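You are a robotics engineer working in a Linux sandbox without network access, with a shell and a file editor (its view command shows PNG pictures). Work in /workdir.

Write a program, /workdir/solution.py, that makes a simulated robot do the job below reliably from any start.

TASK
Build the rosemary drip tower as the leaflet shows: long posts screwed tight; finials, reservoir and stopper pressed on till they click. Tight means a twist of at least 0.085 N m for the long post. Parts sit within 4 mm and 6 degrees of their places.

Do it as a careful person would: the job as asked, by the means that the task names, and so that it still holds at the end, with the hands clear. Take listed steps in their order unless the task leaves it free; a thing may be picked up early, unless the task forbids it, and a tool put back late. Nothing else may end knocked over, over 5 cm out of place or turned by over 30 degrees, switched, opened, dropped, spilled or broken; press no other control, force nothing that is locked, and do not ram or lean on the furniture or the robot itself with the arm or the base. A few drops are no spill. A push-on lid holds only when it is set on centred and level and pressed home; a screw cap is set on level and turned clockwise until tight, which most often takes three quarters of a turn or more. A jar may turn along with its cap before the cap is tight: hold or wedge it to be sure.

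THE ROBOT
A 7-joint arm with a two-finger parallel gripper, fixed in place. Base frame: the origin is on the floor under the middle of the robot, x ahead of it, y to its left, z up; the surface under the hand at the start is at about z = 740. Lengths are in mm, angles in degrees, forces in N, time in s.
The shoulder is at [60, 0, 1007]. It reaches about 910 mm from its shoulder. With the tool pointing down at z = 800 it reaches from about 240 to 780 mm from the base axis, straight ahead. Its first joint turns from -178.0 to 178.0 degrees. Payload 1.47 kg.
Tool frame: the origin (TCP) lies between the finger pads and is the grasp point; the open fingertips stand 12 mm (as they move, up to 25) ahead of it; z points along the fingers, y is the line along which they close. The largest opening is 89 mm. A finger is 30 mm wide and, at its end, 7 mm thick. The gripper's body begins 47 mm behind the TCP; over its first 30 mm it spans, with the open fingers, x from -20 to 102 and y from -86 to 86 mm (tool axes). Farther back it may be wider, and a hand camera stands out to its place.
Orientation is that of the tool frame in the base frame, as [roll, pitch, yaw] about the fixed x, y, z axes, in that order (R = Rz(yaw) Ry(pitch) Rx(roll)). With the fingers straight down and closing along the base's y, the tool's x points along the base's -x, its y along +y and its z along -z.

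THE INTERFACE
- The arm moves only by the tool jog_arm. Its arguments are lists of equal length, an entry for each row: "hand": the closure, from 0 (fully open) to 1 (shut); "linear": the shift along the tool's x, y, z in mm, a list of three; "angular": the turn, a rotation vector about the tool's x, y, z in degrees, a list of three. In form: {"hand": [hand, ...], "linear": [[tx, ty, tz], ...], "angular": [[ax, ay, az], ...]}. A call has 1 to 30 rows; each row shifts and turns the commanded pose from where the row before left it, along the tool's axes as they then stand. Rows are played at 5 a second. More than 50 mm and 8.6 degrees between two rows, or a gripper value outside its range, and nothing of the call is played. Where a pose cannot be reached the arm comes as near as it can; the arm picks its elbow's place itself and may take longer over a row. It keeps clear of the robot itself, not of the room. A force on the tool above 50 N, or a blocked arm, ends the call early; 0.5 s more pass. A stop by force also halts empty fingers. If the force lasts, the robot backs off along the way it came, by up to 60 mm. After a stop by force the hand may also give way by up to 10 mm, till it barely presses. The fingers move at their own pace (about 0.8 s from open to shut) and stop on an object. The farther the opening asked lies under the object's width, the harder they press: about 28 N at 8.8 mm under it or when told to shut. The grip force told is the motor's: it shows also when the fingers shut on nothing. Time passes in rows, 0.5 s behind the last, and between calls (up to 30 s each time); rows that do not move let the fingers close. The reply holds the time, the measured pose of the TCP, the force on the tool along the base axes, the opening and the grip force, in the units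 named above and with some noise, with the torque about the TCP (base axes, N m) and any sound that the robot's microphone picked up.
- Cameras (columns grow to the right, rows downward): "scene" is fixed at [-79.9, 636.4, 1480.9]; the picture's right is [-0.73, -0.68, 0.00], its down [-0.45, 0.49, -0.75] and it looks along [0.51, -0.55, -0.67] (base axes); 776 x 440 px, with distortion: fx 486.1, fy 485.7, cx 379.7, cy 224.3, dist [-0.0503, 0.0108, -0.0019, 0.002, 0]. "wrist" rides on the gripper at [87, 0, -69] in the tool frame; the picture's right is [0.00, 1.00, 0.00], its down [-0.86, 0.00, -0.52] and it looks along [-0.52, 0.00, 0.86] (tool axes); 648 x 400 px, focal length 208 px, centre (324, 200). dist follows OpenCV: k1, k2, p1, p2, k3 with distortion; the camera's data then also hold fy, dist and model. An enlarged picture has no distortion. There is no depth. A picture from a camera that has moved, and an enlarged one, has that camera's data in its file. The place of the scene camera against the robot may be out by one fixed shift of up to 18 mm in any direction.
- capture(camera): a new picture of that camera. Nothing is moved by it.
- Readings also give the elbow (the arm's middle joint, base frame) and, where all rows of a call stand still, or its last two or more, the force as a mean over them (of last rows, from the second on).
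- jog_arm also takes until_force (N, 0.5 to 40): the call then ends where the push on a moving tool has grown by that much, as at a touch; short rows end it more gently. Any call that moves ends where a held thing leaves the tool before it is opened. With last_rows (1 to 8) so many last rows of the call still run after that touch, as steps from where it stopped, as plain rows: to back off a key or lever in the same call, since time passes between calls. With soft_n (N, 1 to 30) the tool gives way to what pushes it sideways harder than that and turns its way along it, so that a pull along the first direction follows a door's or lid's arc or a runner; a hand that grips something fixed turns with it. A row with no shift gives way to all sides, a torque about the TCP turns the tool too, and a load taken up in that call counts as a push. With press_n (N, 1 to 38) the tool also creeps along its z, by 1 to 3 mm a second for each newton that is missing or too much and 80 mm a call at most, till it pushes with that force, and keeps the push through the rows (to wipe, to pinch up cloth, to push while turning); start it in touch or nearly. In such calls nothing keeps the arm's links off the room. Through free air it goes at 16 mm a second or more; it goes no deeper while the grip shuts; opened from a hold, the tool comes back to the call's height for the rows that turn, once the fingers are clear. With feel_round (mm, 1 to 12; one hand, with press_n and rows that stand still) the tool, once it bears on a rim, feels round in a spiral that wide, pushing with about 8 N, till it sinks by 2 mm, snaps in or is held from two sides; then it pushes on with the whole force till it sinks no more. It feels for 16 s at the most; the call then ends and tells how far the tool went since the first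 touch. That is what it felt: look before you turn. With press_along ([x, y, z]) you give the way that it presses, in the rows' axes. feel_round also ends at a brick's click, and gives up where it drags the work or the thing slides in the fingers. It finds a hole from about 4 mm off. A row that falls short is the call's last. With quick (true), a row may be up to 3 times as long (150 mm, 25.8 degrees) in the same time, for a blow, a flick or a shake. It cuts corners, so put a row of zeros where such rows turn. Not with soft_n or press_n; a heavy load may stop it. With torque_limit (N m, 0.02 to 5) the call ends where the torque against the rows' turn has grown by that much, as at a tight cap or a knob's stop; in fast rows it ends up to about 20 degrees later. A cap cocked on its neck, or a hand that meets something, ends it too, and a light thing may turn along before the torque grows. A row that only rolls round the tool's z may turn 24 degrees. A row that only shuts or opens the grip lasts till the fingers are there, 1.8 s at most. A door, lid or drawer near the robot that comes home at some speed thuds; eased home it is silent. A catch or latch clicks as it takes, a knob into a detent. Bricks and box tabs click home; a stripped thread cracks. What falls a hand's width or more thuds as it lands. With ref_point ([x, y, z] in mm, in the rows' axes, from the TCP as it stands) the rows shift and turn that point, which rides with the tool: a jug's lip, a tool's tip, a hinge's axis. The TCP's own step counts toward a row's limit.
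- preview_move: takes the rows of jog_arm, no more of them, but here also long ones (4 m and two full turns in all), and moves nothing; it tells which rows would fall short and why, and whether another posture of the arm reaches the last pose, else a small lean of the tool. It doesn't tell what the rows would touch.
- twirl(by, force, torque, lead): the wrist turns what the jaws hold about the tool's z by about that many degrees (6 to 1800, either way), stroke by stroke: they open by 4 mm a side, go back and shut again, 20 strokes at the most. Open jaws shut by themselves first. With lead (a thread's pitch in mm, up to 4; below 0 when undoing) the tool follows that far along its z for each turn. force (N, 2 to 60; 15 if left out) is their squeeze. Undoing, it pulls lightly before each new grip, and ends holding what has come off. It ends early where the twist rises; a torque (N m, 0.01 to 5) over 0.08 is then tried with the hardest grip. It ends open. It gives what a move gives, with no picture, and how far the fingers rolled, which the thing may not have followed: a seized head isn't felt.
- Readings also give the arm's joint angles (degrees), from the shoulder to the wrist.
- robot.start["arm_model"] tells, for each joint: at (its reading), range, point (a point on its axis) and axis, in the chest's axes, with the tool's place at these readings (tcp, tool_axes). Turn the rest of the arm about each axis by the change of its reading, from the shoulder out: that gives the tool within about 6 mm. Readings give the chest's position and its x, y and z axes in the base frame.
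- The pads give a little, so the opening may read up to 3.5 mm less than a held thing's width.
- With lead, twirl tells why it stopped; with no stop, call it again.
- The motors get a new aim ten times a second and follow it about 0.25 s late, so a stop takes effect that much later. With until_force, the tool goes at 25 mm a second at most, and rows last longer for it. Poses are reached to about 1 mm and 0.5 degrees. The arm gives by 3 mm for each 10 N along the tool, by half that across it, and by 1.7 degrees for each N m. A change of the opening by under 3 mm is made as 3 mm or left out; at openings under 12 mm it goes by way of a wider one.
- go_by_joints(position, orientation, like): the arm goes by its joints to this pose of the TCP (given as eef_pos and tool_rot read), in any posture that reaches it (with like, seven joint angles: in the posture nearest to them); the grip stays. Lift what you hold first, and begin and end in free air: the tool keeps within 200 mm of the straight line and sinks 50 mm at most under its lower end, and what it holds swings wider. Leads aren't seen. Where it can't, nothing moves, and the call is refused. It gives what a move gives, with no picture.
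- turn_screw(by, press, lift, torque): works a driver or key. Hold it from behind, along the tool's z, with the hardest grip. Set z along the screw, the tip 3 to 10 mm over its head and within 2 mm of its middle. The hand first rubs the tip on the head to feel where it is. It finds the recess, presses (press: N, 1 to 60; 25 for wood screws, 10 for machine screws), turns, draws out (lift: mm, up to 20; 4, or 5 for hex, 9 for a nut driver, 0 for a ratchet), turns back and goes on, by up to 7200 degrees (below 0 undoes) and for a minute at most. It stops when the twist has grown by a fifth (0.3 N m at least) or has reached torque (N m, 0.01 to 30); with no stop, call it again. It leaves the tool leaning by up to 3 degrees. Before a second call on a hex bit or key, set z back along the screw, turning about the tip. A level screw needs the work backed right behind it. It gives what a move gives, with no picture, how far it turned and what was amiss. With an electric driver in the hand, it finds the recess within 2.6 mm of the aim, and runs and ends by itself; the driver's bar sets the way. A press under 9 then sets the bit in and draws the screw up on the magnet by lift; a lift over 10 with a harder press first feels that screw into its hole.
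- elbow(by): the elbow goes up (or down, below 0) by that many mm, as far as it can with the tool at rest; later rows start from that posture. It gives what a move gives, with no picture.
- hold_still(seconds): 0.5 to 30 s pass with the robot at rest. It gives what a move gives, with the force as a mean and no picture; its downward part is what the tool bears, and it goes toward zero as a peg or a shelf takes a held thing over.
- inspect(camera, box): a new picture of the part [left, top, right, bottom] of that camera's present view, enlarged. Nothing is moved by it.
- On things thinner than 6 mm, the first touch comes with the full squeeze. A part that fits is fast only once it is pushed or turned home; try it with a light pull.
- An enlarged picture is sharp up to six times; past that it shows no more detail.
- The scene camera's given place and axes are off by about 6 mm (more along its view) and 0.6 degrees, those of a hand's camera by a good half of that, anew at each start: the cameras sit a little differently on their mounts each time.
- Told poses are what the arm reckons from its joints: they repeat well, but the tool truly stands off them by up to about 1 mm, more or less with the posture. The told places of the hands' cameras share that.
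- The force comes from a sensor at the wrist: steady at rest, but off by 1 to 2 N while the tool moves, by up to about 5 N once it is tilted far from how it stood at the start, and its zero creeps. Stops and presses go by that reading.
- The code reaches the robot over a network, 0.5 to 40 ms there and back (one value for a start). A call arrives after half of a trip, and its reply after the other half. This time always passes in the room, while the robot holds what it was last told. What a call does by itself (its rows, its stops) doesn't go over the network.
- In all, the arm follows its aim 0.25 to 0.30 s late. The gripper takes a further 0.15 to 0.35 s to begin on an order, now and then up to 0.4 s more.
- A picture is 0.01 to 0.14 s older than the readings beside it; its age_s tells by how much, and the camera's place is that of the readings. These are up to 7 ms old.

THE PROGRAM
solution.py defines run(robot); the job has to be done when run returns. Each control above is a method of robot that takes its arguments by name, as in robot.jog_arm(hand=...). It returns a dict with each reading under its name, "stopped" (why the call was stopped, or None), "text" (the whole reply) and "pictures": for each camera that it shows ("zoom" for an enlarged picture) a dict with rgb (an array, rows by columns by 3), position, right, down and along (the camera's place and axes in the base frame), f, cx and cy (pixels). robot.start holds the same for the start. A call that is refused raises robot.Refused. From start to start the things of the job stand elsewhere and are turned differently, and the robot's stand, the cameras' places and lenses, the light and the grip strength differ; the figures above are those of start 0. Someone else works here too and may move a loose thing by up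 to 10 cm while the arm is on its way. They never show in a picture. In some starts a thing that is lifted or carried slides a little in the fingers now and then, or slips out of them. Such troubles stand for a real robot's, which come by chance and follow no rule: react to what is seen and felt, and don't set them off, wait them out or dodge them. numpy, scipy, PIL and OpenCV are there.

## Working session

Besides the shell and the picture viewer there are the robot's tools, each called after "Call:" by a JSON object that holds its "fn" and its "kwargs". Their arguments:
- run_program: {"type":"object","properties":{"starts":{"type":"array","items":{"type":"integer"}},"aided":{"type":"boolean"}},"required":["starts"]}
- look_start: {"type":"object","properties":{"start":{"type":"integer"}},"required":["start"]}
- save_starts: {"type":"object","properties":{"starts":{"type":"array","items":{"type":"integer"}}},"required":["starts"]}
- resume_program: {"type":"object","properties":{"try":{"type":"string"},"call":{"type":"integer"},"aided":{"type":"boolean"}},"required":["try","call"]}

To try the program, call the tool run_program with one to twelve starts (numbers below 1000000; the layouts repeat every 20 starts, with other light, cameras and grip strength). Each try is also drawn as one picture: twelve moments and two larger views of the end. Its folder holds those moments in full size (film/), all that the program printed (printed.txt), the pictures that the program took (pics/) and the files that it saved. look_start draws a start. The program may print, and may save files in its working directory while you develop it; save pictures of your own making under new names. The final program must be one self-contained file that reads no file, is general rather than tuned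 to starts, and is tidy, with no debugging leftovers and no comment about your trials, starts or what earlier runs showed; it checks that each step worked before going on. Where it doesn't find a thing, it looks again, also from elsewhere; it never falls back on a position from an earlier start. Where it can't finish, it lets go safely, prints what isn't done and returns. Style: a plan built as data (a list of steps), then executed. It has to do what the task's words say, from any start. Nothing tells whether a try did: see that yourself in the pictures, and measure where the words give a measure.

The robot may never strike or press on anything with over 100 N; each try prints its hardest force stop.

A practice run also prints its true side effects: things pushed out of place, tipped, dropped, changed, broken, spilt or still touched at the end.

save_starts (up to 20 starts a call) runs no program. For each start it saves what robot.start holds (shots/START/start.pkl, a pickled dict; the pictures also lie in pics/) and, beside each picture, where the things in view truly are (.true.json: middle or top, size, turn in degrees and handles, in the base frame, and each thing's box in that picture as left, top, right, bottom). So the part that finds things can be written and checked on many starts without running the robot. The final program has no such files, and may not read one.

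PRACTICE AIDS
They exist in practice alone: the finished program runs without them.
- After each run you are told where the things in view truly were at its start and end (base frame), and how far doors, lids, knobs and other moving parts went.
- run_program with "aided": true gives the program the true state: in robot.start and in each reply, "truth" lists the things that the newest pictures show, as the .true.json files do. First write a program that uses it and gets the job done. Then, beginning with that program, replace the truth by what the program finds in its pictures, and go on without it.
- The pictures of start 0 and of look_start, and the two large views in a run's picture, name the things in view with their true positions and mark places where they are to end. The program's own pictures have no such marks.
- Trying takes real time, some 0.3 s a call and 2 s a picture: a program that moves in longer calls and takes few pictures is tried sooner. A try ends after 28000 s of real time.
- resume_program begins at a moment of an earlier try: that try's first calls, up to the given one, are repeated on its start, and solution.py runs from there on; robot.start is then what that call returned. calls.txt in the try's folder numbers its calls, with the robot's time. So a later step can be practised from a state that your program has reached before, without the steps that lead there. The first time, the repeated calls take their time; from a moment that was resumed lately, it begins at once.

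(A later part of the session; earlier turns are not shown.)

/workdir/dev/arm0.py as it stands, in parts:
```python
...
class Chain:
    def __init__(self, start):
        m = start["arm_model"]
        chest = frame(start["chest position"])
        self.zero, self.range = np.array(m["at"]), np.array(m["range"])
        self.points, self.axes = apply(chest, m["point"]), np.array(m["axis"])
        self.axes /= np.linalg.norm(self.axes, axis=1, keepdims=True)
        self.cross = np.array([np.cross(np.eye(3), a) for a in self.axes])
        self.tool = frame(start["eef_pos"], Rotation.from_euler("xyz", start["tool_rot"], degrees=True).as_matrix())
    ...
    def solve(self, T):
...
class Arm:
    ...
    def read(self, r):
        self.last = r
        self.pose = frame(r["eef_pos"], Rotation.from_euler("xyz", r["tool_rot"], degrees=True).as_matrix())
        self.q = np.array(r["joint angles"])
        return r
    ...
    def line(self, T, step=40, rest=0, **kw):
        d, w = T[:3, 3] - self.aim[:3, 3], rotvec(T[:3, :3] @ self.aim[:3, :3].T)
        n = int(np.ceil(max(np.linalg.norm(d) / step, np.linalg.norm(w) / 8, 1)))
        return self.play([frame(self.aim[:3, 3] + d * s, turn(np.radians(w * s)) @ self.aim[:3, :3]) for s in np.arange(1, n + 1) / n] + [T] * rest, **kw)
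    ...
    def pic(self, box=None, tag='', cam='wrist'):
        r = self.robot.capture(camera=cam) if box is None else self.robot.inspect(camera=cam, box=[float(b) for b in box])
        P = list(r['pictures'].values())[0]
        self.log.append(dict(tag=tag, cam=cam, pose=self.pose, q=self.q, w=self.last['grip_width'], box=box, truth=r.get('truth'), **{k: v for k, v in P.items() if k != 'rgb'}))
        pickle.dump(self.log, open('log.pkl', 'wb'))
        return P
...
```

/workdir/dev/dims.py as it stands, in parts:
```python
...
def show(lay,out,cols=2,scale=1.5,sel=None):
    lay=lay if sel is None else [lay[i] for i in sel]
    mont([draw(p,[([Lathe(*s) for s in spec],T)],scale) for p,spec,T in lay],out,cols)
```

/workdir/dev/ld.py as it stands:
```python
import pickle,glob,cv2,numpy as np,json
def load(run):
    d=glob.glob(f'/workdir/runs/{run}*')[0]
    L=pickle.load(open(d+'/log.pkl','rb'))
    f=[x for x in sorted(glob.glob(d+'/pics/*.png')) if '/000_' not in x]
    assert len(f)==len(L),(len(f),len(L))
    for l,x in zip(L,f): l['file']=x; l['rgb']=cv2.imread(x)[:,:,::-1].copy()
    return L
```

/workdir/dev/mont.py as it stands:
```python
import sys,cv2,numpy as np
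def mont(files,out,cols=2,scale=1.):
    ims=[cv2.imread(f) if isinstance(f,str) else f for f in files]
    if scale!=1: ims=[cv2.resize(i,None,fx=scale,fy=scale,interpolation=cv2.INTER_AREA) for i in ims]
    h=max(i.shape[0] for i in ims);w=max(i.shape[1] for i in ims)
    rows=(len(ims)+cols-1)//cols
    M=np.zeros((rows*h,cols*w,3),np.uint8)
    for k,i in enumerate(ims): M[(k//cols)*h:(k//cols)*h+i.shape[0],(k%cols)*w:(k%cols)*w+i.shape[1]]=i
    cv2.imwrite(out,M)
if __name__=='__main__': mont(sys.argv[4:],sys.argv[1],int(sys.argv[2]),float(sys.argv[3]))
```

View /tmp/a.png

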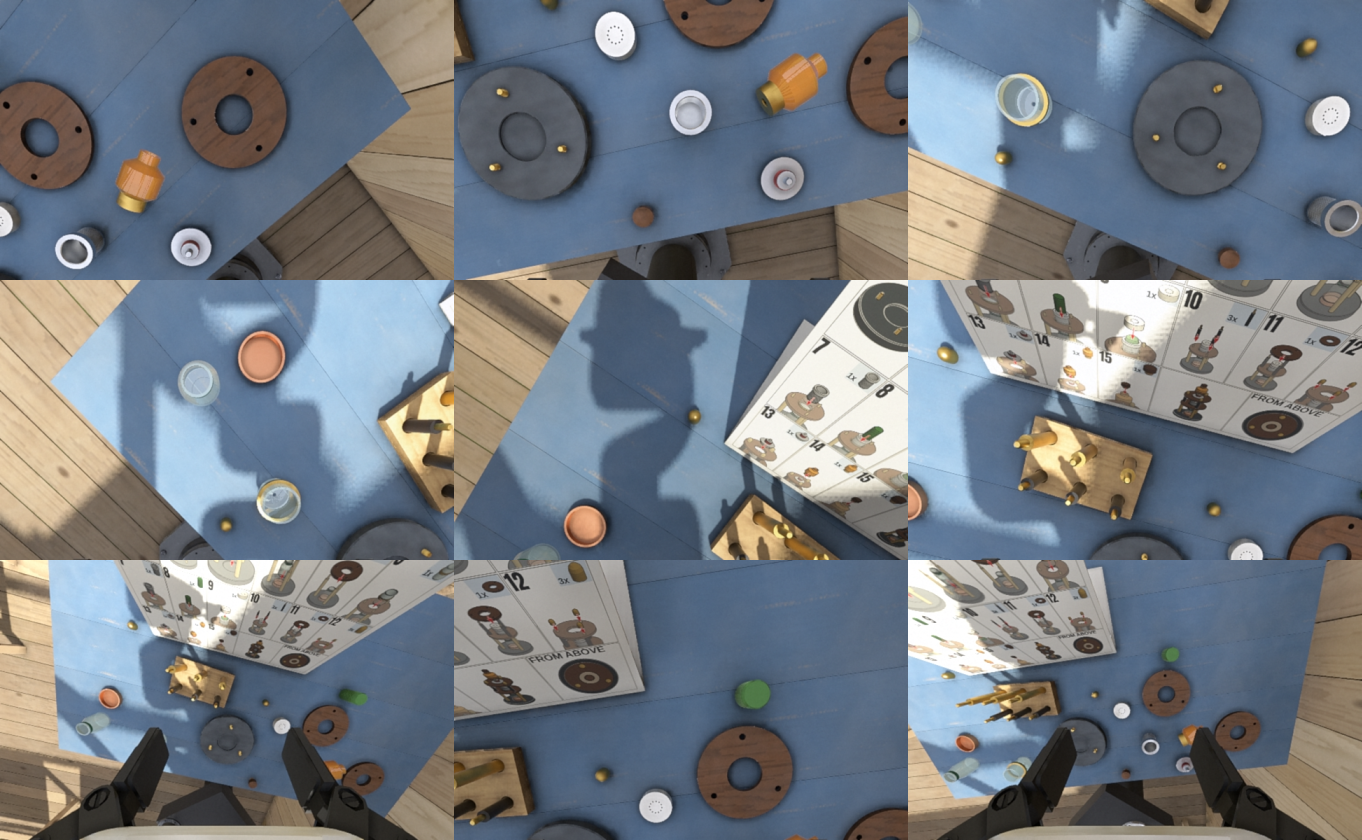

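```bash
cd /workdir; mkdir -p src
cat > src/a_geometry.py <<'EOF'
"""Builds the rosemary drip tower from its leaflet.

Every part is a solid of revolution of known profile.  The wrist camera finds parts and seats by
fitting these profiles to the edges in its pictures, a planner picks grips and paths that keep the
hand and the arm clear of everything else, and each step is checked by feel and by sight.
Lengths are in mm, angles in degrees, forces in N; poses are 4 x 4 matrices in the base frame.
"""
from dataclasses import dataclass, field
from functools import cached_property

import cv2
import numpy as np
from scipy.spatial.transform import Rotation

# ---------------------------------------------------------------- geometry


def frame(position=(0, 0, 0), rotation=np.eye(3)):
    pose = np.eye(4)
    pose[:3, :3], pose[:3, 3] = rotation, position
    return pose


def turn(vector):
    return Rotation.from_rotvec(vector, degrees=True).as_matrix()


def turn_vector(rotation):
    return Rotation.from_matrix(rotation[:3, :3]).as_rotvec(degrees=True)


def spin(angle):
    return frame(rotation=turn([0, 0, angle]))


def nudge(x):
    """The pose given by a shift and a rotation vector."""
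    return frame(x[:3], turn(x[3:6]))


def displaced(pose, x):
    """The pose shifted and turned about its own origin, along the axes of its parent frame."""
    return frame(pose[:3, 3] + x[:3], turn(x[3:6]) @ pose[:3, :3])


def raised(pose, height):
    return frame([0, 0, height]) @ pose


def inverse(pose):
    return frame(-pose[:3, :3].T @ pose[:3, 3], pose[:3, :3].T)


def apply(pose, points):
    return np.asarray(points, float) @ pose[:3, :3].T + pose[:3, 3]


def bearing(vector):
    return np.degrees(np.arctan2(vector[1], vector[0]))


def apart(a, b):
    """The level distance between two poses."""
    return np.linalg.norm(a[:2, 3] - b[:2, 3])


def tilt(pose):
    return np.degrees(np.arccos(np.clip(pose[2, 2], -1, 1)))


def circle(radius, height, count):
    t = np.linspace(0, 2 * np.pi, count, endpoint=False)
    return np.c_[radius * np.cos(t), radius * np.sin(t), np.full(count, float(height))]


def grid(radius, step):
    """Level shifts that fill a square."""
    ticks = np.arange(-int(radius / step), int(radius / step) + 1) * step
    return np.stack(np.meshgrid(ticks, ticks, [0.0]), -1).reshape(-1, 3)


class Lathe:
    """A solid of revolution about an upright axis; its profile lists (radius, height) anticlockwise."""

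    def __init__(self, profile, at=(0, 0), opaque=True):
        self.profile = np.array(profile, float)
        self.at = np.array([at[0], at[1], 0.0])
        self.opaque = opaque
        self.radius = self.profile[:, 0].max()
        self.low, self.high = self.profile[:, 1].min(), self.profile[:, 1].max()
        self.steps = np.diff(self.profile, axis=0)
        self.lengths = np.linalg.norm(self.steps, axis=1)
        self.normals = self.steps[:, ::-1] * [1, -1] / self.lengths[:, None]

    @cached_property
    def section(self):
        """The cut through the axis as a mask, ten cells to the mm, a little shrunk."""
        outline = np.vstack([self.profile, self.profile[::-1] * [-1, 1]]) + [self.radius + 1, 1 - self.low]
        mask = np.zeros((int((self.high - self.low) * 10) + 22, int(self.radius * 20) + 22), np.uint8)
        cv2.fillPoly(mask, [np.round(outline * 10).astype(np.int32)], 1)
        return cv2.erode(mask, np.ones((5, 5), np.uint8))

    def hides(self, points, eye):
        """Which points lie behind this solid as seen from the eye."""
        hidden = np.zeros(len(points), bool)
        if not self.opaque:
            return hidden
        p, d = points - self.at, eye - points
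        a = np.maximum((d[:, :2] ** 2).sum(1), 1e-9)
        middle = -(p[:, :2] * d[:, :2]).sum(1) / a
        half = np.sqrt(np.maximum(middle ** 2 - ((p[:, :2] ** 2).sum(1) - self.radius ** 2) / a, 0))
        ends = (np.array([[self.low], [self.high]]) - p[:, 2]) / np.where(np.abs(d[:, 2]) < 1e-6, 1e-6, d[:, 2])
        first = np.maximum(np.maximum(middle - half, ends.min(0)), 0)
        last = np.minimum(np.minimum(middle + half, ends.max(0)), 1)
        k = last > first
        t = first[k, None] + (last - first)[k, None] * np.linspace(0.02, 0.98, 40)
        q = p[k, None] + t[..., None] * d[k, None]
        rows = ((q[..., 2] + 1 - self.low) * 10 + 0.5).astype(int)
        columns = ((np.hypot(q[..., 0], q[..., 1]) + self.radius + 1) * 10 + 0.5).astype(int)
        hidden[k] = self.section[rows, columns].any(1)
        return hidden

    def edges(self, eye, spacing):
        """Points and tangents of the creases and of the outline as seen from the eye."""
        eye = eye - self.at
        far, toward = np.hypot(*eye[:2]), np.arctan2(eye[1], eye[0])
        points, tangents = [np.zeros((0, 3))], [np.zeros((0, 3))]
        for (r, h), *sides in zip(self.profile[1:], self.normals, self.normals[1:]):
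            t = np.linspace(0, 2 * np.pi, max(10, int(2 * np.pi * r / spacing)), endpoint=False)
            one, other = (n[0] * (far * np.cos(t) - r) + n[1] * (eye[2] - h) > 0 for n in sides)
            t = toward + t[one | other if sides[0] @ sides[1] < 0.8 else one ^ other]
            points.append(np.stack([r * np.cos(t), r * np.sin(t), h + 0 * t], 1))
            tangents.append(np.stack([-np.sin(t), np.cos(t), 0 * t], 1))
        for (r, h), n, step, length in zip(self.profile, self.normals, self.steps, self.lengths):
            grazing = n[0] * r - n[1] * (eye[2] - h)
            if n[0] < 0.1 or abs(grazing) >= n[0] * far:
                continue
            count = max(1, round(length / spacing))
            along = [r, h] + (np.arange(count)[:, None] + 0.5) / count * step
            for t in toward + np.arccos(grazing / (n[0] * far)) * np.array([1, -1]):
                plane = np.array([[np.cos(t), np.sin(t), 0], [0, 0, 1]])
                points.append(along @ plane)
                tangents.append(np.tile(step @ plane / length, (count, 1)))
        return np.vstack(points) + self.at, np.vstack(tangents)

    def surface(self):
        rings = []
        for start, step, length in zip(self.profile, self.steps, self.lengths):
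            for s in np.linspace(0, 1, int(length / 6) + 1, endpoint=False):
                r, h = start + s * step
                rings.append(circle(r, h, int(r * 1.2) + 8))
        return np.vstack(rings) + self.at


class Block:
    """A box along the axes of its frame, with rounded edges."""

    def __init__(self, x, y, z, rounding=0.0):
        self.low, self.high = np.sort(np.array([x, y, z], float), axis=1).T
        self.rounding = rounding

    @cached_property
    def corners(self):
        return np.stack(np.meshgrid(*zip(self.low, self.high)), -1).reshape(-1, 3)

    def distance(self, points):
        out = np.abs(points - (self.low + self.high) / 2) - (self.high - self.low) / 2 + self.rounding
        return np.linalg.norm(np.maximum(out, 0), axis=1) + np.minimum(out.max(1), 0) - self.rounding

    def hides(self, points, eye):
        d = eye - points
        ends = (np.array([self.low + 0.2, self.high - 0.2])[:, None] - points) / np.where(np.abs(d) < 1e-6, 1e-6, d)
        return np.maximum(ends.min(0).max(1), 0) < np.minimum(ends.max(0).min(1), 1)

    def edges(self, eye, spacing):
        """The rim of the top face."""
        corners = self.corners[[1, 3, 7, 5, 1]]
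        points, tangents = [], []
        for a, b in zip(corners, corners[1:]):
            count = int(np.linalg.norm(b - a) / spacing) + 1
            points.append(np.linspace(a, b, count, endpoint=False))
            tangents.append(np.tile((b - a) / np.linalg.norm(b - a), (count, 1)))
        return np.vstack(points), np.vstack(tangents)

    def surface(self):
        ticks = [np.linspace(a, b, int((b - a) / 12) + 2) for a, b in zip(self.low, self.high)]
        return np.stack(np.meshgrid(*ticks), -1).reshape(-1, 3)


EOF
cat > src/b_kit.py <<'EOF'
# ---------------------------------------------------------------- the kit

TABLE_TOP = 740.0
TABLE_HALF = np.array([600.0, 350.0])
POST_SPOTS = [54 * np.array([np.cos(a), np.sin(a)]) for a in np.radians([90, 210, 330])]

# Colours as (blueness, greenness, lightness) against the table, in log units, and their spread.
SLATE = (-0.25, -0.02, -0.2), (0.12, 0.05, 0.4)
WALNUT = (-0.85, -0.04, -0.25), (0.25, 0.06, 0.45)
COPPER = (-0.95, -0.04, 0.35), (0.35, 0.07, 0.5)
BRASS = (-1.1, 0.17, 0.0), (0.45, 0.11, 0.7)
BLACK = (-0.55, 0.0, -0.8), (0.4, 0.07, 0.5)
STEEL = (-0.38, -0.02, 0.55), (0.22, 0.05, 0.5)
GLASS = (-0.27, 0.03, 0.4), (0.15, 0.05, 0.5)
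GREEN = (-0.55, 0.45, -0.1), (0.3, 0.17, 0.6)
AMBER = (-1.4, 0.02, 0.1), (0.45, 0.1, 0.6)
PAPER = (-0.4, 0.0, 0.5), (0.18, 0.06, 0.6)


@dataclass(eq=False)
class Kind:
    """A kind of part, with its foot at the origin and its axis along z."""
    name: str
    solids: list
    colour: tuple
    patch: np.ndarray       # points that show this colour
    width: float = 0.0      # across the grip
    tips: float = 0.0       # the height of the fingertips in the grip
    offset: float = 0.0     # from the axis to the middle of the grip
    symmetry: float = 0.0   # the turn after which it looks the same; 0 if it is round

    @cached_property
    def surface(self):
        return np.vstack([solid.surface() for solid in self.solids])

    @property
    def radius(self):
        return self.solids[0].radius

    @property
    def height(self):
        return self.solids[0].high


def post_profile(body, pin):
    return [(0, 0), (7.9, 0), (7.9, body), (4, body), (4, body + pin - 2), (2.55, body + pin), (0, body + pin)]


def axis_points(low, high):
    return np.linspace([0, 0, low], [0, 0, high], 8)


def stud(at=(0, 0)):
    return Lathe([(8, 22.2), (4, 22.2), (4, 33.5), (3, 35.2), (0, 35.2)][1:], at)


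BASE = Kind("tower base",
            [Lathe([(0, 0), (82.9, 0), (82.9, 21), (82, 22.2), (29.9, 22.2), (29.9, 19.2), (0, 19.2)])]
            + [stud(at) for at in POST_SPOTS],
            SLATE, np.vstack([circle(72, 22, 16), circle(40, 22, 8)]), symmetry=120)
SHELF = Kind("ring shelf",
             [Lathe([(25.27, 5), (25.27, 0), (68.05, 0), (68.05, 10), (25.27, 10), (25.27, 5)])]
             + [Lathe([(5.4, 10), (4.36, 10), (4.36, 9)], at, opaque=False) for at in POST_SPOTS],
             WALNUT, np.vstack([circle(63, 10, 16), circle(32, 10, 8)]),
             width=47, tips=1.5, offset=44.5, symmetry=120)
LONG_POST = Kind("long post", [Lathe(post_profile(105, 24))], BRASS, axis_points(35, 100), width=15.8, tips=72)
SHORT_POST = Kind("short post", [Lathe(post_profile(70, 20))], BLACK, axis_points(30, 55), width=15.8, tips=42)
DISH = Kind("drip dish",
            [Lathe([(0, 0), (27.5, 0), (29.07, 1.6), (29.07, 15.1), (26.06, 15.1), (26.06, 4), (0, 4)])],
            COPPER, circle(18, 10, 8), width=58.1, tips=7)
CARAFE = Kind("carafe",
              [Lathe([(0, 0), (22.2, 0), (24.8, 3.7), (24.8, 41), (18.15, 56.5), (18.15, 66.5), (14.9, 66.5),
                      (14.9, 56), (21, 42), (21, 4), (0, 4)])],
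              GLASS, circle(16, 25, 8), width=36.3, tips=55.5)
CUP = Kind("infusion cup",
           [Lathe([(0, 0), (21.55, 0), (24.54, 4), (24.54, 34.2), (29.05, 34.2), (29.05, 40), (24.54, 40),
                   (24.54, 60.1), (21.4, 60.1), (21.4, 4), (0, 4)])],
           ((-0.7, 0.1, 0.4), (0.4, 0.1, 0.6)), circle(27, 40, 12), width=49.1, tips=44)
FILTER = Kind("steel filter",
              [Lathe([(0, 0), (18, 0), (20.65, 3), (20.65, 42.1), (24.56, 42.1), (24.56, 52), (18.4, 52),
                      (17.4, 50.85), (17.4, 3), (0, 3)])],
              STEEL, circle(21.5, 52, 8), width=49.1, tips=44)
POD = Kind("rosemary pod", [Lathe([(0, 0), (14.5, 0), (16.47, 2.5), (16.47, 55.3), (15, 58), (0, 58)])],
           GREEN, circle(10, 50, 8), width=32.9, tips=46)
LID = Kind("spreader lid", [Lathe([(0, 0), (23.55, 0), (23.55, 17), (0, 17)])],
           STEEL, circle(17, 17, 8), width=47.1, tips=4)
FINIAL = Kind("finial",
              [Lathe([(0, 0), (8.9, 0)] + [(8.9 * np.cos(a), 12 + 10.3 * np.sin(a))
                                           for a in np.radians(np.arange(0, 90, 15))] + [(0, 22.3)])],
              BRASS, circle(5, 12, 8), width=17.8, tips=3)
VALVE = Kind("drip valve",
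             [Lathe([(0, 0), (22.4, 0), (24.6, 4), (24.6, 11.1), (29.07, 11.1), (29.07, 15.1), (12, 15.1),
                     (12, 19.1), (13.4, 19.1), (13.4, 28.1), (12, 28.1), (12, 31.1), (5, 31.1), (5, 40.2),
                     (3.65, 42.1), (0, 42.1)])],
             ((-0.42, -0.02, 0.4), (0.28, 0.05, 0.6)), circle(24, 15, 8), width=26.8, tips=18.5)
RESERVOIR = Kind("reservoir",
                 [Lathe([(0, 11), (5.3, 11), (5.3, 1), (6.15, 0), (18.9, 0), (18.9, 16), (28.1, 24), (28.1, 54),
                         (13.8, 64), (13.8, 76.2), (10, 76.2), (10, 62), (0, 62)])],
                 AMBER, np.vstack([circle(20, 42, 8), axis_points(45, 70)]), width=56.2, tips=33)
STOPPER = Kind("stopper",
               [Lathe([(0, 0), (7.55, 0), (9.6, 3.4), (9.6, 11.4), (14.45, 11.4), (14.45, 23.4), (11.5, 25.2),
                       (6.5, 26.8), (0, 27.5)])],
               WALNUT, circle(9, 22, 8), width=28.9, tips=13.5)
LEAFLET = Kind("leaflet", [Block((-210, 210), (0, 297), (-3, 0))], PAPER,
               np.vstack([np.linspace([-200, 6, 0], [200, 6, 0], 20), np.linspace([-203, 6, 0], [-203, 200, 0], 8),
                          np.linspace([203, 6, 0], [203, 200, 0], 8)]))
RACK = Kind("rack", [Block((-82, 82), (-54, 54), (0, 30))], WALNUT, np.zeros((1, 3)))
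LEAFLET_SLOPE = 55.0
RACK_FLOOR = 6.0


@dataclass(eq=False)
class Thing:
    kind: Kind
    pose: np.ndarray
    fitted: bool = False    # whether it is part of the tower

    @property
    def middle(self):
        return apply(self.pose, [0, 0, self.kind.height / 2])

    @property
    def points(self):
        return apply(self.pose, self.kind.surface)


def standing(kind):
    """How a part stands at the origin of the table."""
    return frame([0, 0, TABLE_TOP + RACK_FLOOR * (kind in (LONG_POST, SHORT_POST))])


def lying(kind):
    """How a part lies on its side with its middle over the origin."""
    return frame([-kind.height / 2, 0, TABLE_TOP + kind.radius], turn([0, 90, 0]))


EOF
cat > src/c_vision.py <<'EOF'
# ---------------------------------------------------------------- pictures

ORIENTATIONS = 12


class Picture:
    """An undistorted picture.  `told` is the camera's pose as given, `pose` that with its mount corrected."""

    def __init__(self, data, mount=np.eye(4), blocking=()):
        axes = Rotation.from_matrix(np.c_[data["right"], data["down"], data["along"]]).as_matrix()
        self.told = frame(data["position"], axes)
        self.pose = self.told @ mount
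        self.rgb = np.asarray(data["rgb"])
        self.f, self.centre = data["f"], np.array([data["cx"], data["cy"]]) - 0.5
        self.size = np.array(self.rgb.shape[1::-1])
        self.blocking = list(blocking)

    @cached_property
    def tone(self):
        return cv2.GaussianBlur(np.sqrt(self.rgb.astype(np.float32) + 4), (0, 0), 0.8)

    @cached_property
    def colour(self):
        """Blueness, greenness and lightness against the table, which is the bluest thing in view."""
        r, g, b = np.moveaxis(np.log(cv2.blur(self.rgb.astype(np.float32), (3, 3)) + 6), 2, 0)
        colour = np.dstack([b - r, g - (r + b) / 2, (r + g + b) / 3])
        some = colour[::4, ::4].reshape(-1, 3)
        return colour - np.median(some[some[:, 0] > np.percentile(some[:, 0], 92) - 0.15], axis=0)

    @cached_property
    def response(self):
        """How clear an edge each pixel shows, for each of the orientations."""
        gx, gy = (cv2.Sobel(self.tone, cv2.CV_32F, *d) / 8 for d in ((1, 0), (0, 1)))
        xx, xy, yy = (cv2.GaussianBlur((a * b).sum(2), (0, 0), 0.7) for a, b in ((gx, gx), (gx, gy), (gy, gy)))
        floor = 0.012 + 4 * np.median(xx + yy)
        maps = []
        for a in np.arange(ORIENTATIONS) * np.pi / ORIENTATIONS:
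            across = xx * np.cos(a) ** 2 + xy * np.sin(2 * a) + yy * np.sin(a) ** 2
            maps.append((255 * np.maximum(across, 0) / (across + 4 * (xx + yy - across) + floor)).astype(np.uint8))
        return np.array(maps)

    def pixels(self, points):
        """Where points of the camera's frame show."""
        return self.centre + self.f * points[..., :2] / np.maximum(points[..., 2:], 1)

    def shows(self, uv):
        return ((uv > 2) & (uv < self.size - 3)).all(-1)

    def lookup(self, points):
        """Columns and rows of points of the base frame, and which of them are in view."""
        uv = self.pixels(apply(inverse(self.pose), points))
        column, row = np.moveaxis(np.clip(np.round(uv), 0, self.size - 1).astype(int), -1, 0)
        return column, row, self.shows(uv)

    def trace(self, solids, pose, others=(), spacing=5.0):
        """The visible edge points of a shape, their pixels and normals, and the share that is in view."""
        to_camera = inverse(self.pose) @ pose
        eye = inverse(to_camera)[:3, 3]
        edges = [solid.edges(eye, spacing * max(to_camera[2, 3], 60) / self.f) for solid in solids]
        points, tangents = (np.vstack(part) for part in zip(*edges))
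        keep = ~np.any([solid.hides(points, eye) for solid in solids], axis=0)
        points, tangents = points[keep], tangents[keep]
        uv = self.pixels(apply(to_camera, points))
        keep = self.shows(uv)
        for other_solids, other_pose in [*self.blocking, *others]:
            relative = inverse(other_pose) @ pose
            for solid in other_solids:
                keep[keep] = ~solid.hides(apply(relative, points[keep]), apply(relative, eye))
        d = self.pixels(apply(to_camera, points[keep] + 0.05 * tangents[keep])) - uv[keep]
        normals = d[:, ::-1] * [1, -1] / (np.linalg.norm(d, axis=1, keepdims=True) + 1e-9)
        return points[keep], uv[keep], normals, keep.sum() / max(len(keep), 1)

    def nearest_edges(self, uv, normals, reach):
        """The offset along each normal of the likeliest edge, and its strength from 0 to 1."""
        if not len(uv):
            return np.zeros(0), np.zeros(0)
        s = np.arange(-reach - 1.5, reach + 1.6, 0.5)
        lines = [uv[:, None] + s[:, None] * normals[:, None] + k * normals[:, None, ::-1] * [1, -1] for k in (-2, 0, 2)]
        tone = sum(cv2.remap(self.tone, line.astype(np.float32), None, cv2.INTER_LINEAR,
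                             borderMode=cv2.BORDER_REPLICATE) for line in lines) / 3
        slope = np.linalg.norm(tone[:, 2:] - tone[:, :-2], axis=2)
        before, here, after = slope[:, :-2], slope[:, 1:-1], slope[:, 2:]
        strength = here ** 2 / (here ** 2 + 0.25 ** 2) * (here > before) * (here >= after)
        best = np.arange(len(uv)), (strength * np.exp(-0.5 * (s[2:-2] / reach) ** 2)).argmax(1)
        fine = (before - after)[best] / np.minimum((before - 2 * here + after)[best], -1e-6)
        return s[best[1] + 2] + 0.25 * np.clip(fine, -1, 1), strength[best]


def colour_match(pictures, kind, pose, shifts):
    """How well the part's colour shows, from 0 to 1, with the part moved by each of the shifts."""
    points = apply(pose, kind.patch) + shifts[:, None]
    total, weight = 0.0, 0.3
    for picture in pictures:
        column, row, seen = picture.lookup(points)
        off = (((picture.colour[row, column] - kind.colour[0]) / kind.colour[1]) ** 2).sum(-1)
        tinted = picture.colour[row, column, 0] < -0.12
        total = total + (seen * tinted / (1 + (off / 4) ** 2)).mean(1)
        weight = weight + seen.mean(1)
    return total / weight


def edge_match(pictures, solids, pose, shifts, others=()):
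    """How well the shape's edges show, from 0 to 1, with the shape moved by each of the shifts."""
    total, weight = np.zeros(len(shifts)), 0.15
    for picture in pictures:
        points, _, normals, share = picture.trace(solids, pose, others, spacing=3.0)
        if share < 0.1:
            continue
        some = slice(None, None, len(points) // 150 + 1)
        column, row, seen = picture.lookup(apply(pose, points[some]) + shifts[:, None])
        bins = np.round(np.arctan2(normals[some, 1], normals[some, 0]) * ORIENTATIONS / np.pi).astype(int)
        total += share * (picture.response[bins % ORIENTATIONS, row, column] * seen).mean(1) / 255
        weight = weight + share * seen.mean(1)
    return total / weight


def fit_edges(layout, spread, reaches=(5, 3, 2, 2)):
    """Fits the unknowns x, which start at zero with the given spread, to the edges in pictures.

    layout(x) lists (picture, camera pose, solids, their pose, what may hide them).
    Returns x and the share of the model's edges that were found.
    """
    spread = np.array(spread, float)
    free = np.flatnonzero(spread)
    x, found = np.zeros(len(spread)), 0.0
    for reach in reaches:
        matches, strengths = [], []
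        for picture, camera, solids, pose, others in layout(x):
            picture.pose = camera
            points, uv, normals, _ = picture.trace(solids, pose, others)
            offsets, strength = picture.nearest_edges(uv, normals, reach)
            matches.append((points, normals, (uv * normals).sum(1) + offsets))
            strengths.append(strength)
        strength = np.concatenate(strengths)
        if len(strength) < 12:
            return x, 0.0

        def misses(at):
            return np.concatenate([(picture.pixels(apply(inverse(camera) @ pose, points)) * normals).sum(1) - goal
                                   for (picture, camera, _, pose, _), (points, normals, goal)
                                   in zip(layout(at), matches)])

        start = misses(x)
        slopes = np.stack([(misses(x + 1e-3 * np.eye(len(x))[i]) - start) / 1e-3 for i in free], 1)
        step = np.zeros(len(free))
        for scale in (1, 1, 0.5, 0.3, 0.25, 0.25):
            weights = strength / (1 + ((start + slopes @ step) / (reach * scale)) ** 2) ** 2 / 4
            step = np.linalg.solve(slopes.T @ (weights[:, None] * slopes) + np.diag(spread[free] ** -2),
                                   -slopes.T @ (weights * start) - x[free] / spread[free] ** 2)
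        x[free] += step
        found = (strength * (np.abs(start + slopes @ step) < 1.2)).mean()
    return x, found


def fit_pose(pictures, solids, pose, spread, others=(), reaches=(5, 3, 2, 2)):
    """Refines a pose, whose shift and turn along the base axes have the given spread."""
    x, found = fit_edges(lambda x: [(p, p.pose, solids, displaced(pose, x), others) for p in pictures],
                         spread, reaches)
    return displaced(pose, x), found


def best_turn(pictures, kind, pose, others=()):
    """Turns a base or shelf about its axis till its studs or holes match."""
    turns = [pose @ spin(a) for a in np.arange(0, kind.symmetry, 1.5)]
    return max(turns, key=lambda p: edge_match(pictures, kind.solids[1:], p, np.zeros((1, 3)), others)[0])


def candidates(pictures, kind, rest, places, others=()):
    """The poses, with their scores and best first, at which a part in this resting pose may be."""
    colours = colour_match(pictures, kind, rest, places)
    places, colours = places[colours > 0.25], colours[colours > 0.25]
    found = []
    while len(places) and len(found) < 40:
        best = colours.argmax()
        pose, shifts = frame(places[best]) @ rest, grid(9, 1.0)
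        scores = edge_match(pictures, kind.solids[:1], pose, shifts, others)
        scores *= np.sqrt(colour_match(pictures, kind, pose, shifts))
        found.append((scores.max(), frame(shifts[scores.argmax()]) @ pose))
        keep = np.abs(places - places[best]).max(1) > 9
        places, colours = places[keep], colours[keep]
    return sorted(found, key=lambda item: -item[0])


def find_table(scene):
    """The table's frame (x along it, y away from the robot), from its blue top in the fixed camera."""
    floor = grid(1500, 5.0) + [0, 0, TABLE_TOP]
    d = floor - scene["position"]
    xy = np.c_[d @ scene["right"], d @ scene["down"]] / np.maximum(d @ scene["along"], 1)[:, None]
    k, r2 = scene.get("dist", [0, 0]), np.minimum((xy ** 2).sum(1, keepdims=True), 2)
    uv = [scene["cx"], scene["cy"]] + scene["f"] * xy * (1 + k[0] * r2 + k[1] * r2 ** 2)
    side = round(len(floor) ** 0.5)
    r, g, b = np.moveaxis(cv2.remap(cv2.blur(np.asarray(scene["rgb"], np.float32), (3, 3)),
                                    uv.reshape(side, side, 2).astype(np.float32), None, cv2.INTER_LINEAR), 2, 0)
    blueness = np.log((b + 6) / (r + 6)) * (g > r) * (b > 50)
    blue = (blueness > 0.5 * np.percentile(blueness, 97)).astype(np.uint8)
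    _, labels, stats, _ = cv2.connectedComponentsWithStats(cv2.morphologyEx(blue, cv2.MORPH_OPEN, np.ones((5, 5))))
    large = 1 + np.flatnonzero(stats[1:, cv2.CC_STAT_AREA] > 0.1 * stats[1:, cv2.CC_STAT_AREA].max())
    centre, size, angle = cv2.minAreaRect(floor[np.isin(labels, large).ravel(), :2].astype(np.float32))
    table = frame([*centre, TABLE_TOP]) @ spin(angle + 90 * (size[0] < size[1]))
    return table if table[:2, 1] @ table[:2, 3] > 0 else table @ spin(180)


def find_leaflet(pictures, table):
    """The pose of the leaflet, which leans back on the far half of the table."""
    shifts = (grid(250, 6.0) + [0, 120, 0]) @ table[:3, :3].T
    border = np.vstack([np.linspace([-210, -14, 0], [210, -14, 0], 20), [[-225, 20, 0], [225, 20, 0]] * 4])
    best = []
    for angle in np.arange(-36, 37, 2.0):
        foot = table @ spin(angle)
        pose = foot @ nudge([0, 0, 0, LEAFLET_SLOPE, 0, 0])
        score = colour_match(pictures, LEAFLET, pose, shifts)
        likely = np.flatnonzero(score > 0.7 * score.max())
        looks = [(p, *p.lookup(apply(foot, border) + shifts[likely, None])) for p in pictures]
        bare = sum((seen * (p.colour[row, column, 0] > -0.15)).mean(1) for p, column, row, seen in looks)
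        score = score[likely] * bare / (0.3 + sum(seen.mean(1) for *_, seen in looks))
        if len(likely):
            best.append((score.max(), frame(shifts[likely[score.argmax()]]) @ pose))
    pose = max(best, key=lambda item: item[0])[1]
    return fit_pose(pictures, LEAFLET.solids, pose, [8, 8, 0, 0, 0, 2], reaches=(8, 5, 3))


EOF
cat > dev/common.py <<'EOF'
import sys,glob,pickle,time
exec(''.join(open(f).read() for f in sorted(glob.glob('/workdir/src/*.py'))))
from ld import load
from mont import mont
np.set_printoptions(suppress=True,linewidth=200,precision=2)
def draw(pic,items,scale=1.0,others=()):
    im=cv2.resize(pic.rgb[:,:,::-1],None,fx=scale,fy=scale,interpolation=cv2.INTER_CUBIC)
    im=(255*(im/255.)**.75).astype(np.uint8)
    for solids,T in items:
        for u in pic.trace(solids,T,others,6/scale)[1]:
            cv2.circle(im,tuple(((u+.5)*scale*16-8).astype(int)),14,(0,255,255),-1,cv2.LINE_AA,4)
    return im
EOF
cat > dev/t8.py <<'EOF'
from common import *
D=pickle.load(open('cal9.pkl','rb')); out=[]
for s in D:
    x,tr=D[s]; L=load(f'009_start{s}')
    st=pickle.load(open(f'../shots/{s-20}/start.pkl','rb'))
    table=find_table(st['pictures']['scene'])
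    P=[Picture(l,nudge(x[:6])) for l in L if l['tag']!='cal']
    t=time.time(); T,q=find_leaflet(P,table); t=time.time()-t
    def lay(x): return [(p,p.pose,LEAFLET.solids,displaced(T,[x[0],x[1],x[2],0,0,x[3]])@nudge([0,0,0,x[4],0,0]),()) for p in P]
    print(s,(inverse(table)@T)[:3,3],round(bearing((inverse(table)@T)[:2,0]),1),round(q,2),round(t,1),fit_edges(lay,[8,8,3,2,6],(30,20,12,8,5,3,2)))
    out.append(draw([p for p in P if p.f<250][0],[(LEAFLET.solids,T)],.6))
mont(out[:4],'/tmp/a.png',4)
EOF
cd dev; python3 t8.py
```

```text
20 [ -8.23 106.4    0.  ] -3.4 0.64 15.3 (array([-0.49, -3.64,  4.1 , -0.05,  5.48]), np.float64(0.899146709491998))
21 [  2.43 107.08   0.  ] -2.1 0.59 13.3 (array([-0.5 ,  0.68,  0.58,  0.01,  4.01]), np.float64(0.7057968183272884))
29 [-129.91   84.34    0.  ] 0.7 0.73 14.7 (array([ 1.89, -2.18,  4.29,  0.02,  5.17]), np.float64(0.9574540398622814))
31 [49.3  78.53  0.  ] 3.6 0.44 14.4 (array([-6.13,  6.76,  4.69, -0.52,  4.79]), np.float64(0.7705162228651778))
33 [ 69.88 100.04   0.  ] 1.5 0.5 14.7 (array([ 1.37,  0.59,  2.02, -0.52,  5.15]), np.float64(0.6882142330442395))
36 [ 87.51 107.04   0.  ] -0.0 0.74 14.9 (array([ 0.07, -1.37,  5.51, -0.  ,  5.45]), np.float64(0.9522254114057503))
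38 [-9.65 90.02  0.  ] 1.9 0.57 14.8 (array([ 2.48, -1.  ,  3.02, -0.39,  6.03]), np.float64(0.7206354658214413))
```

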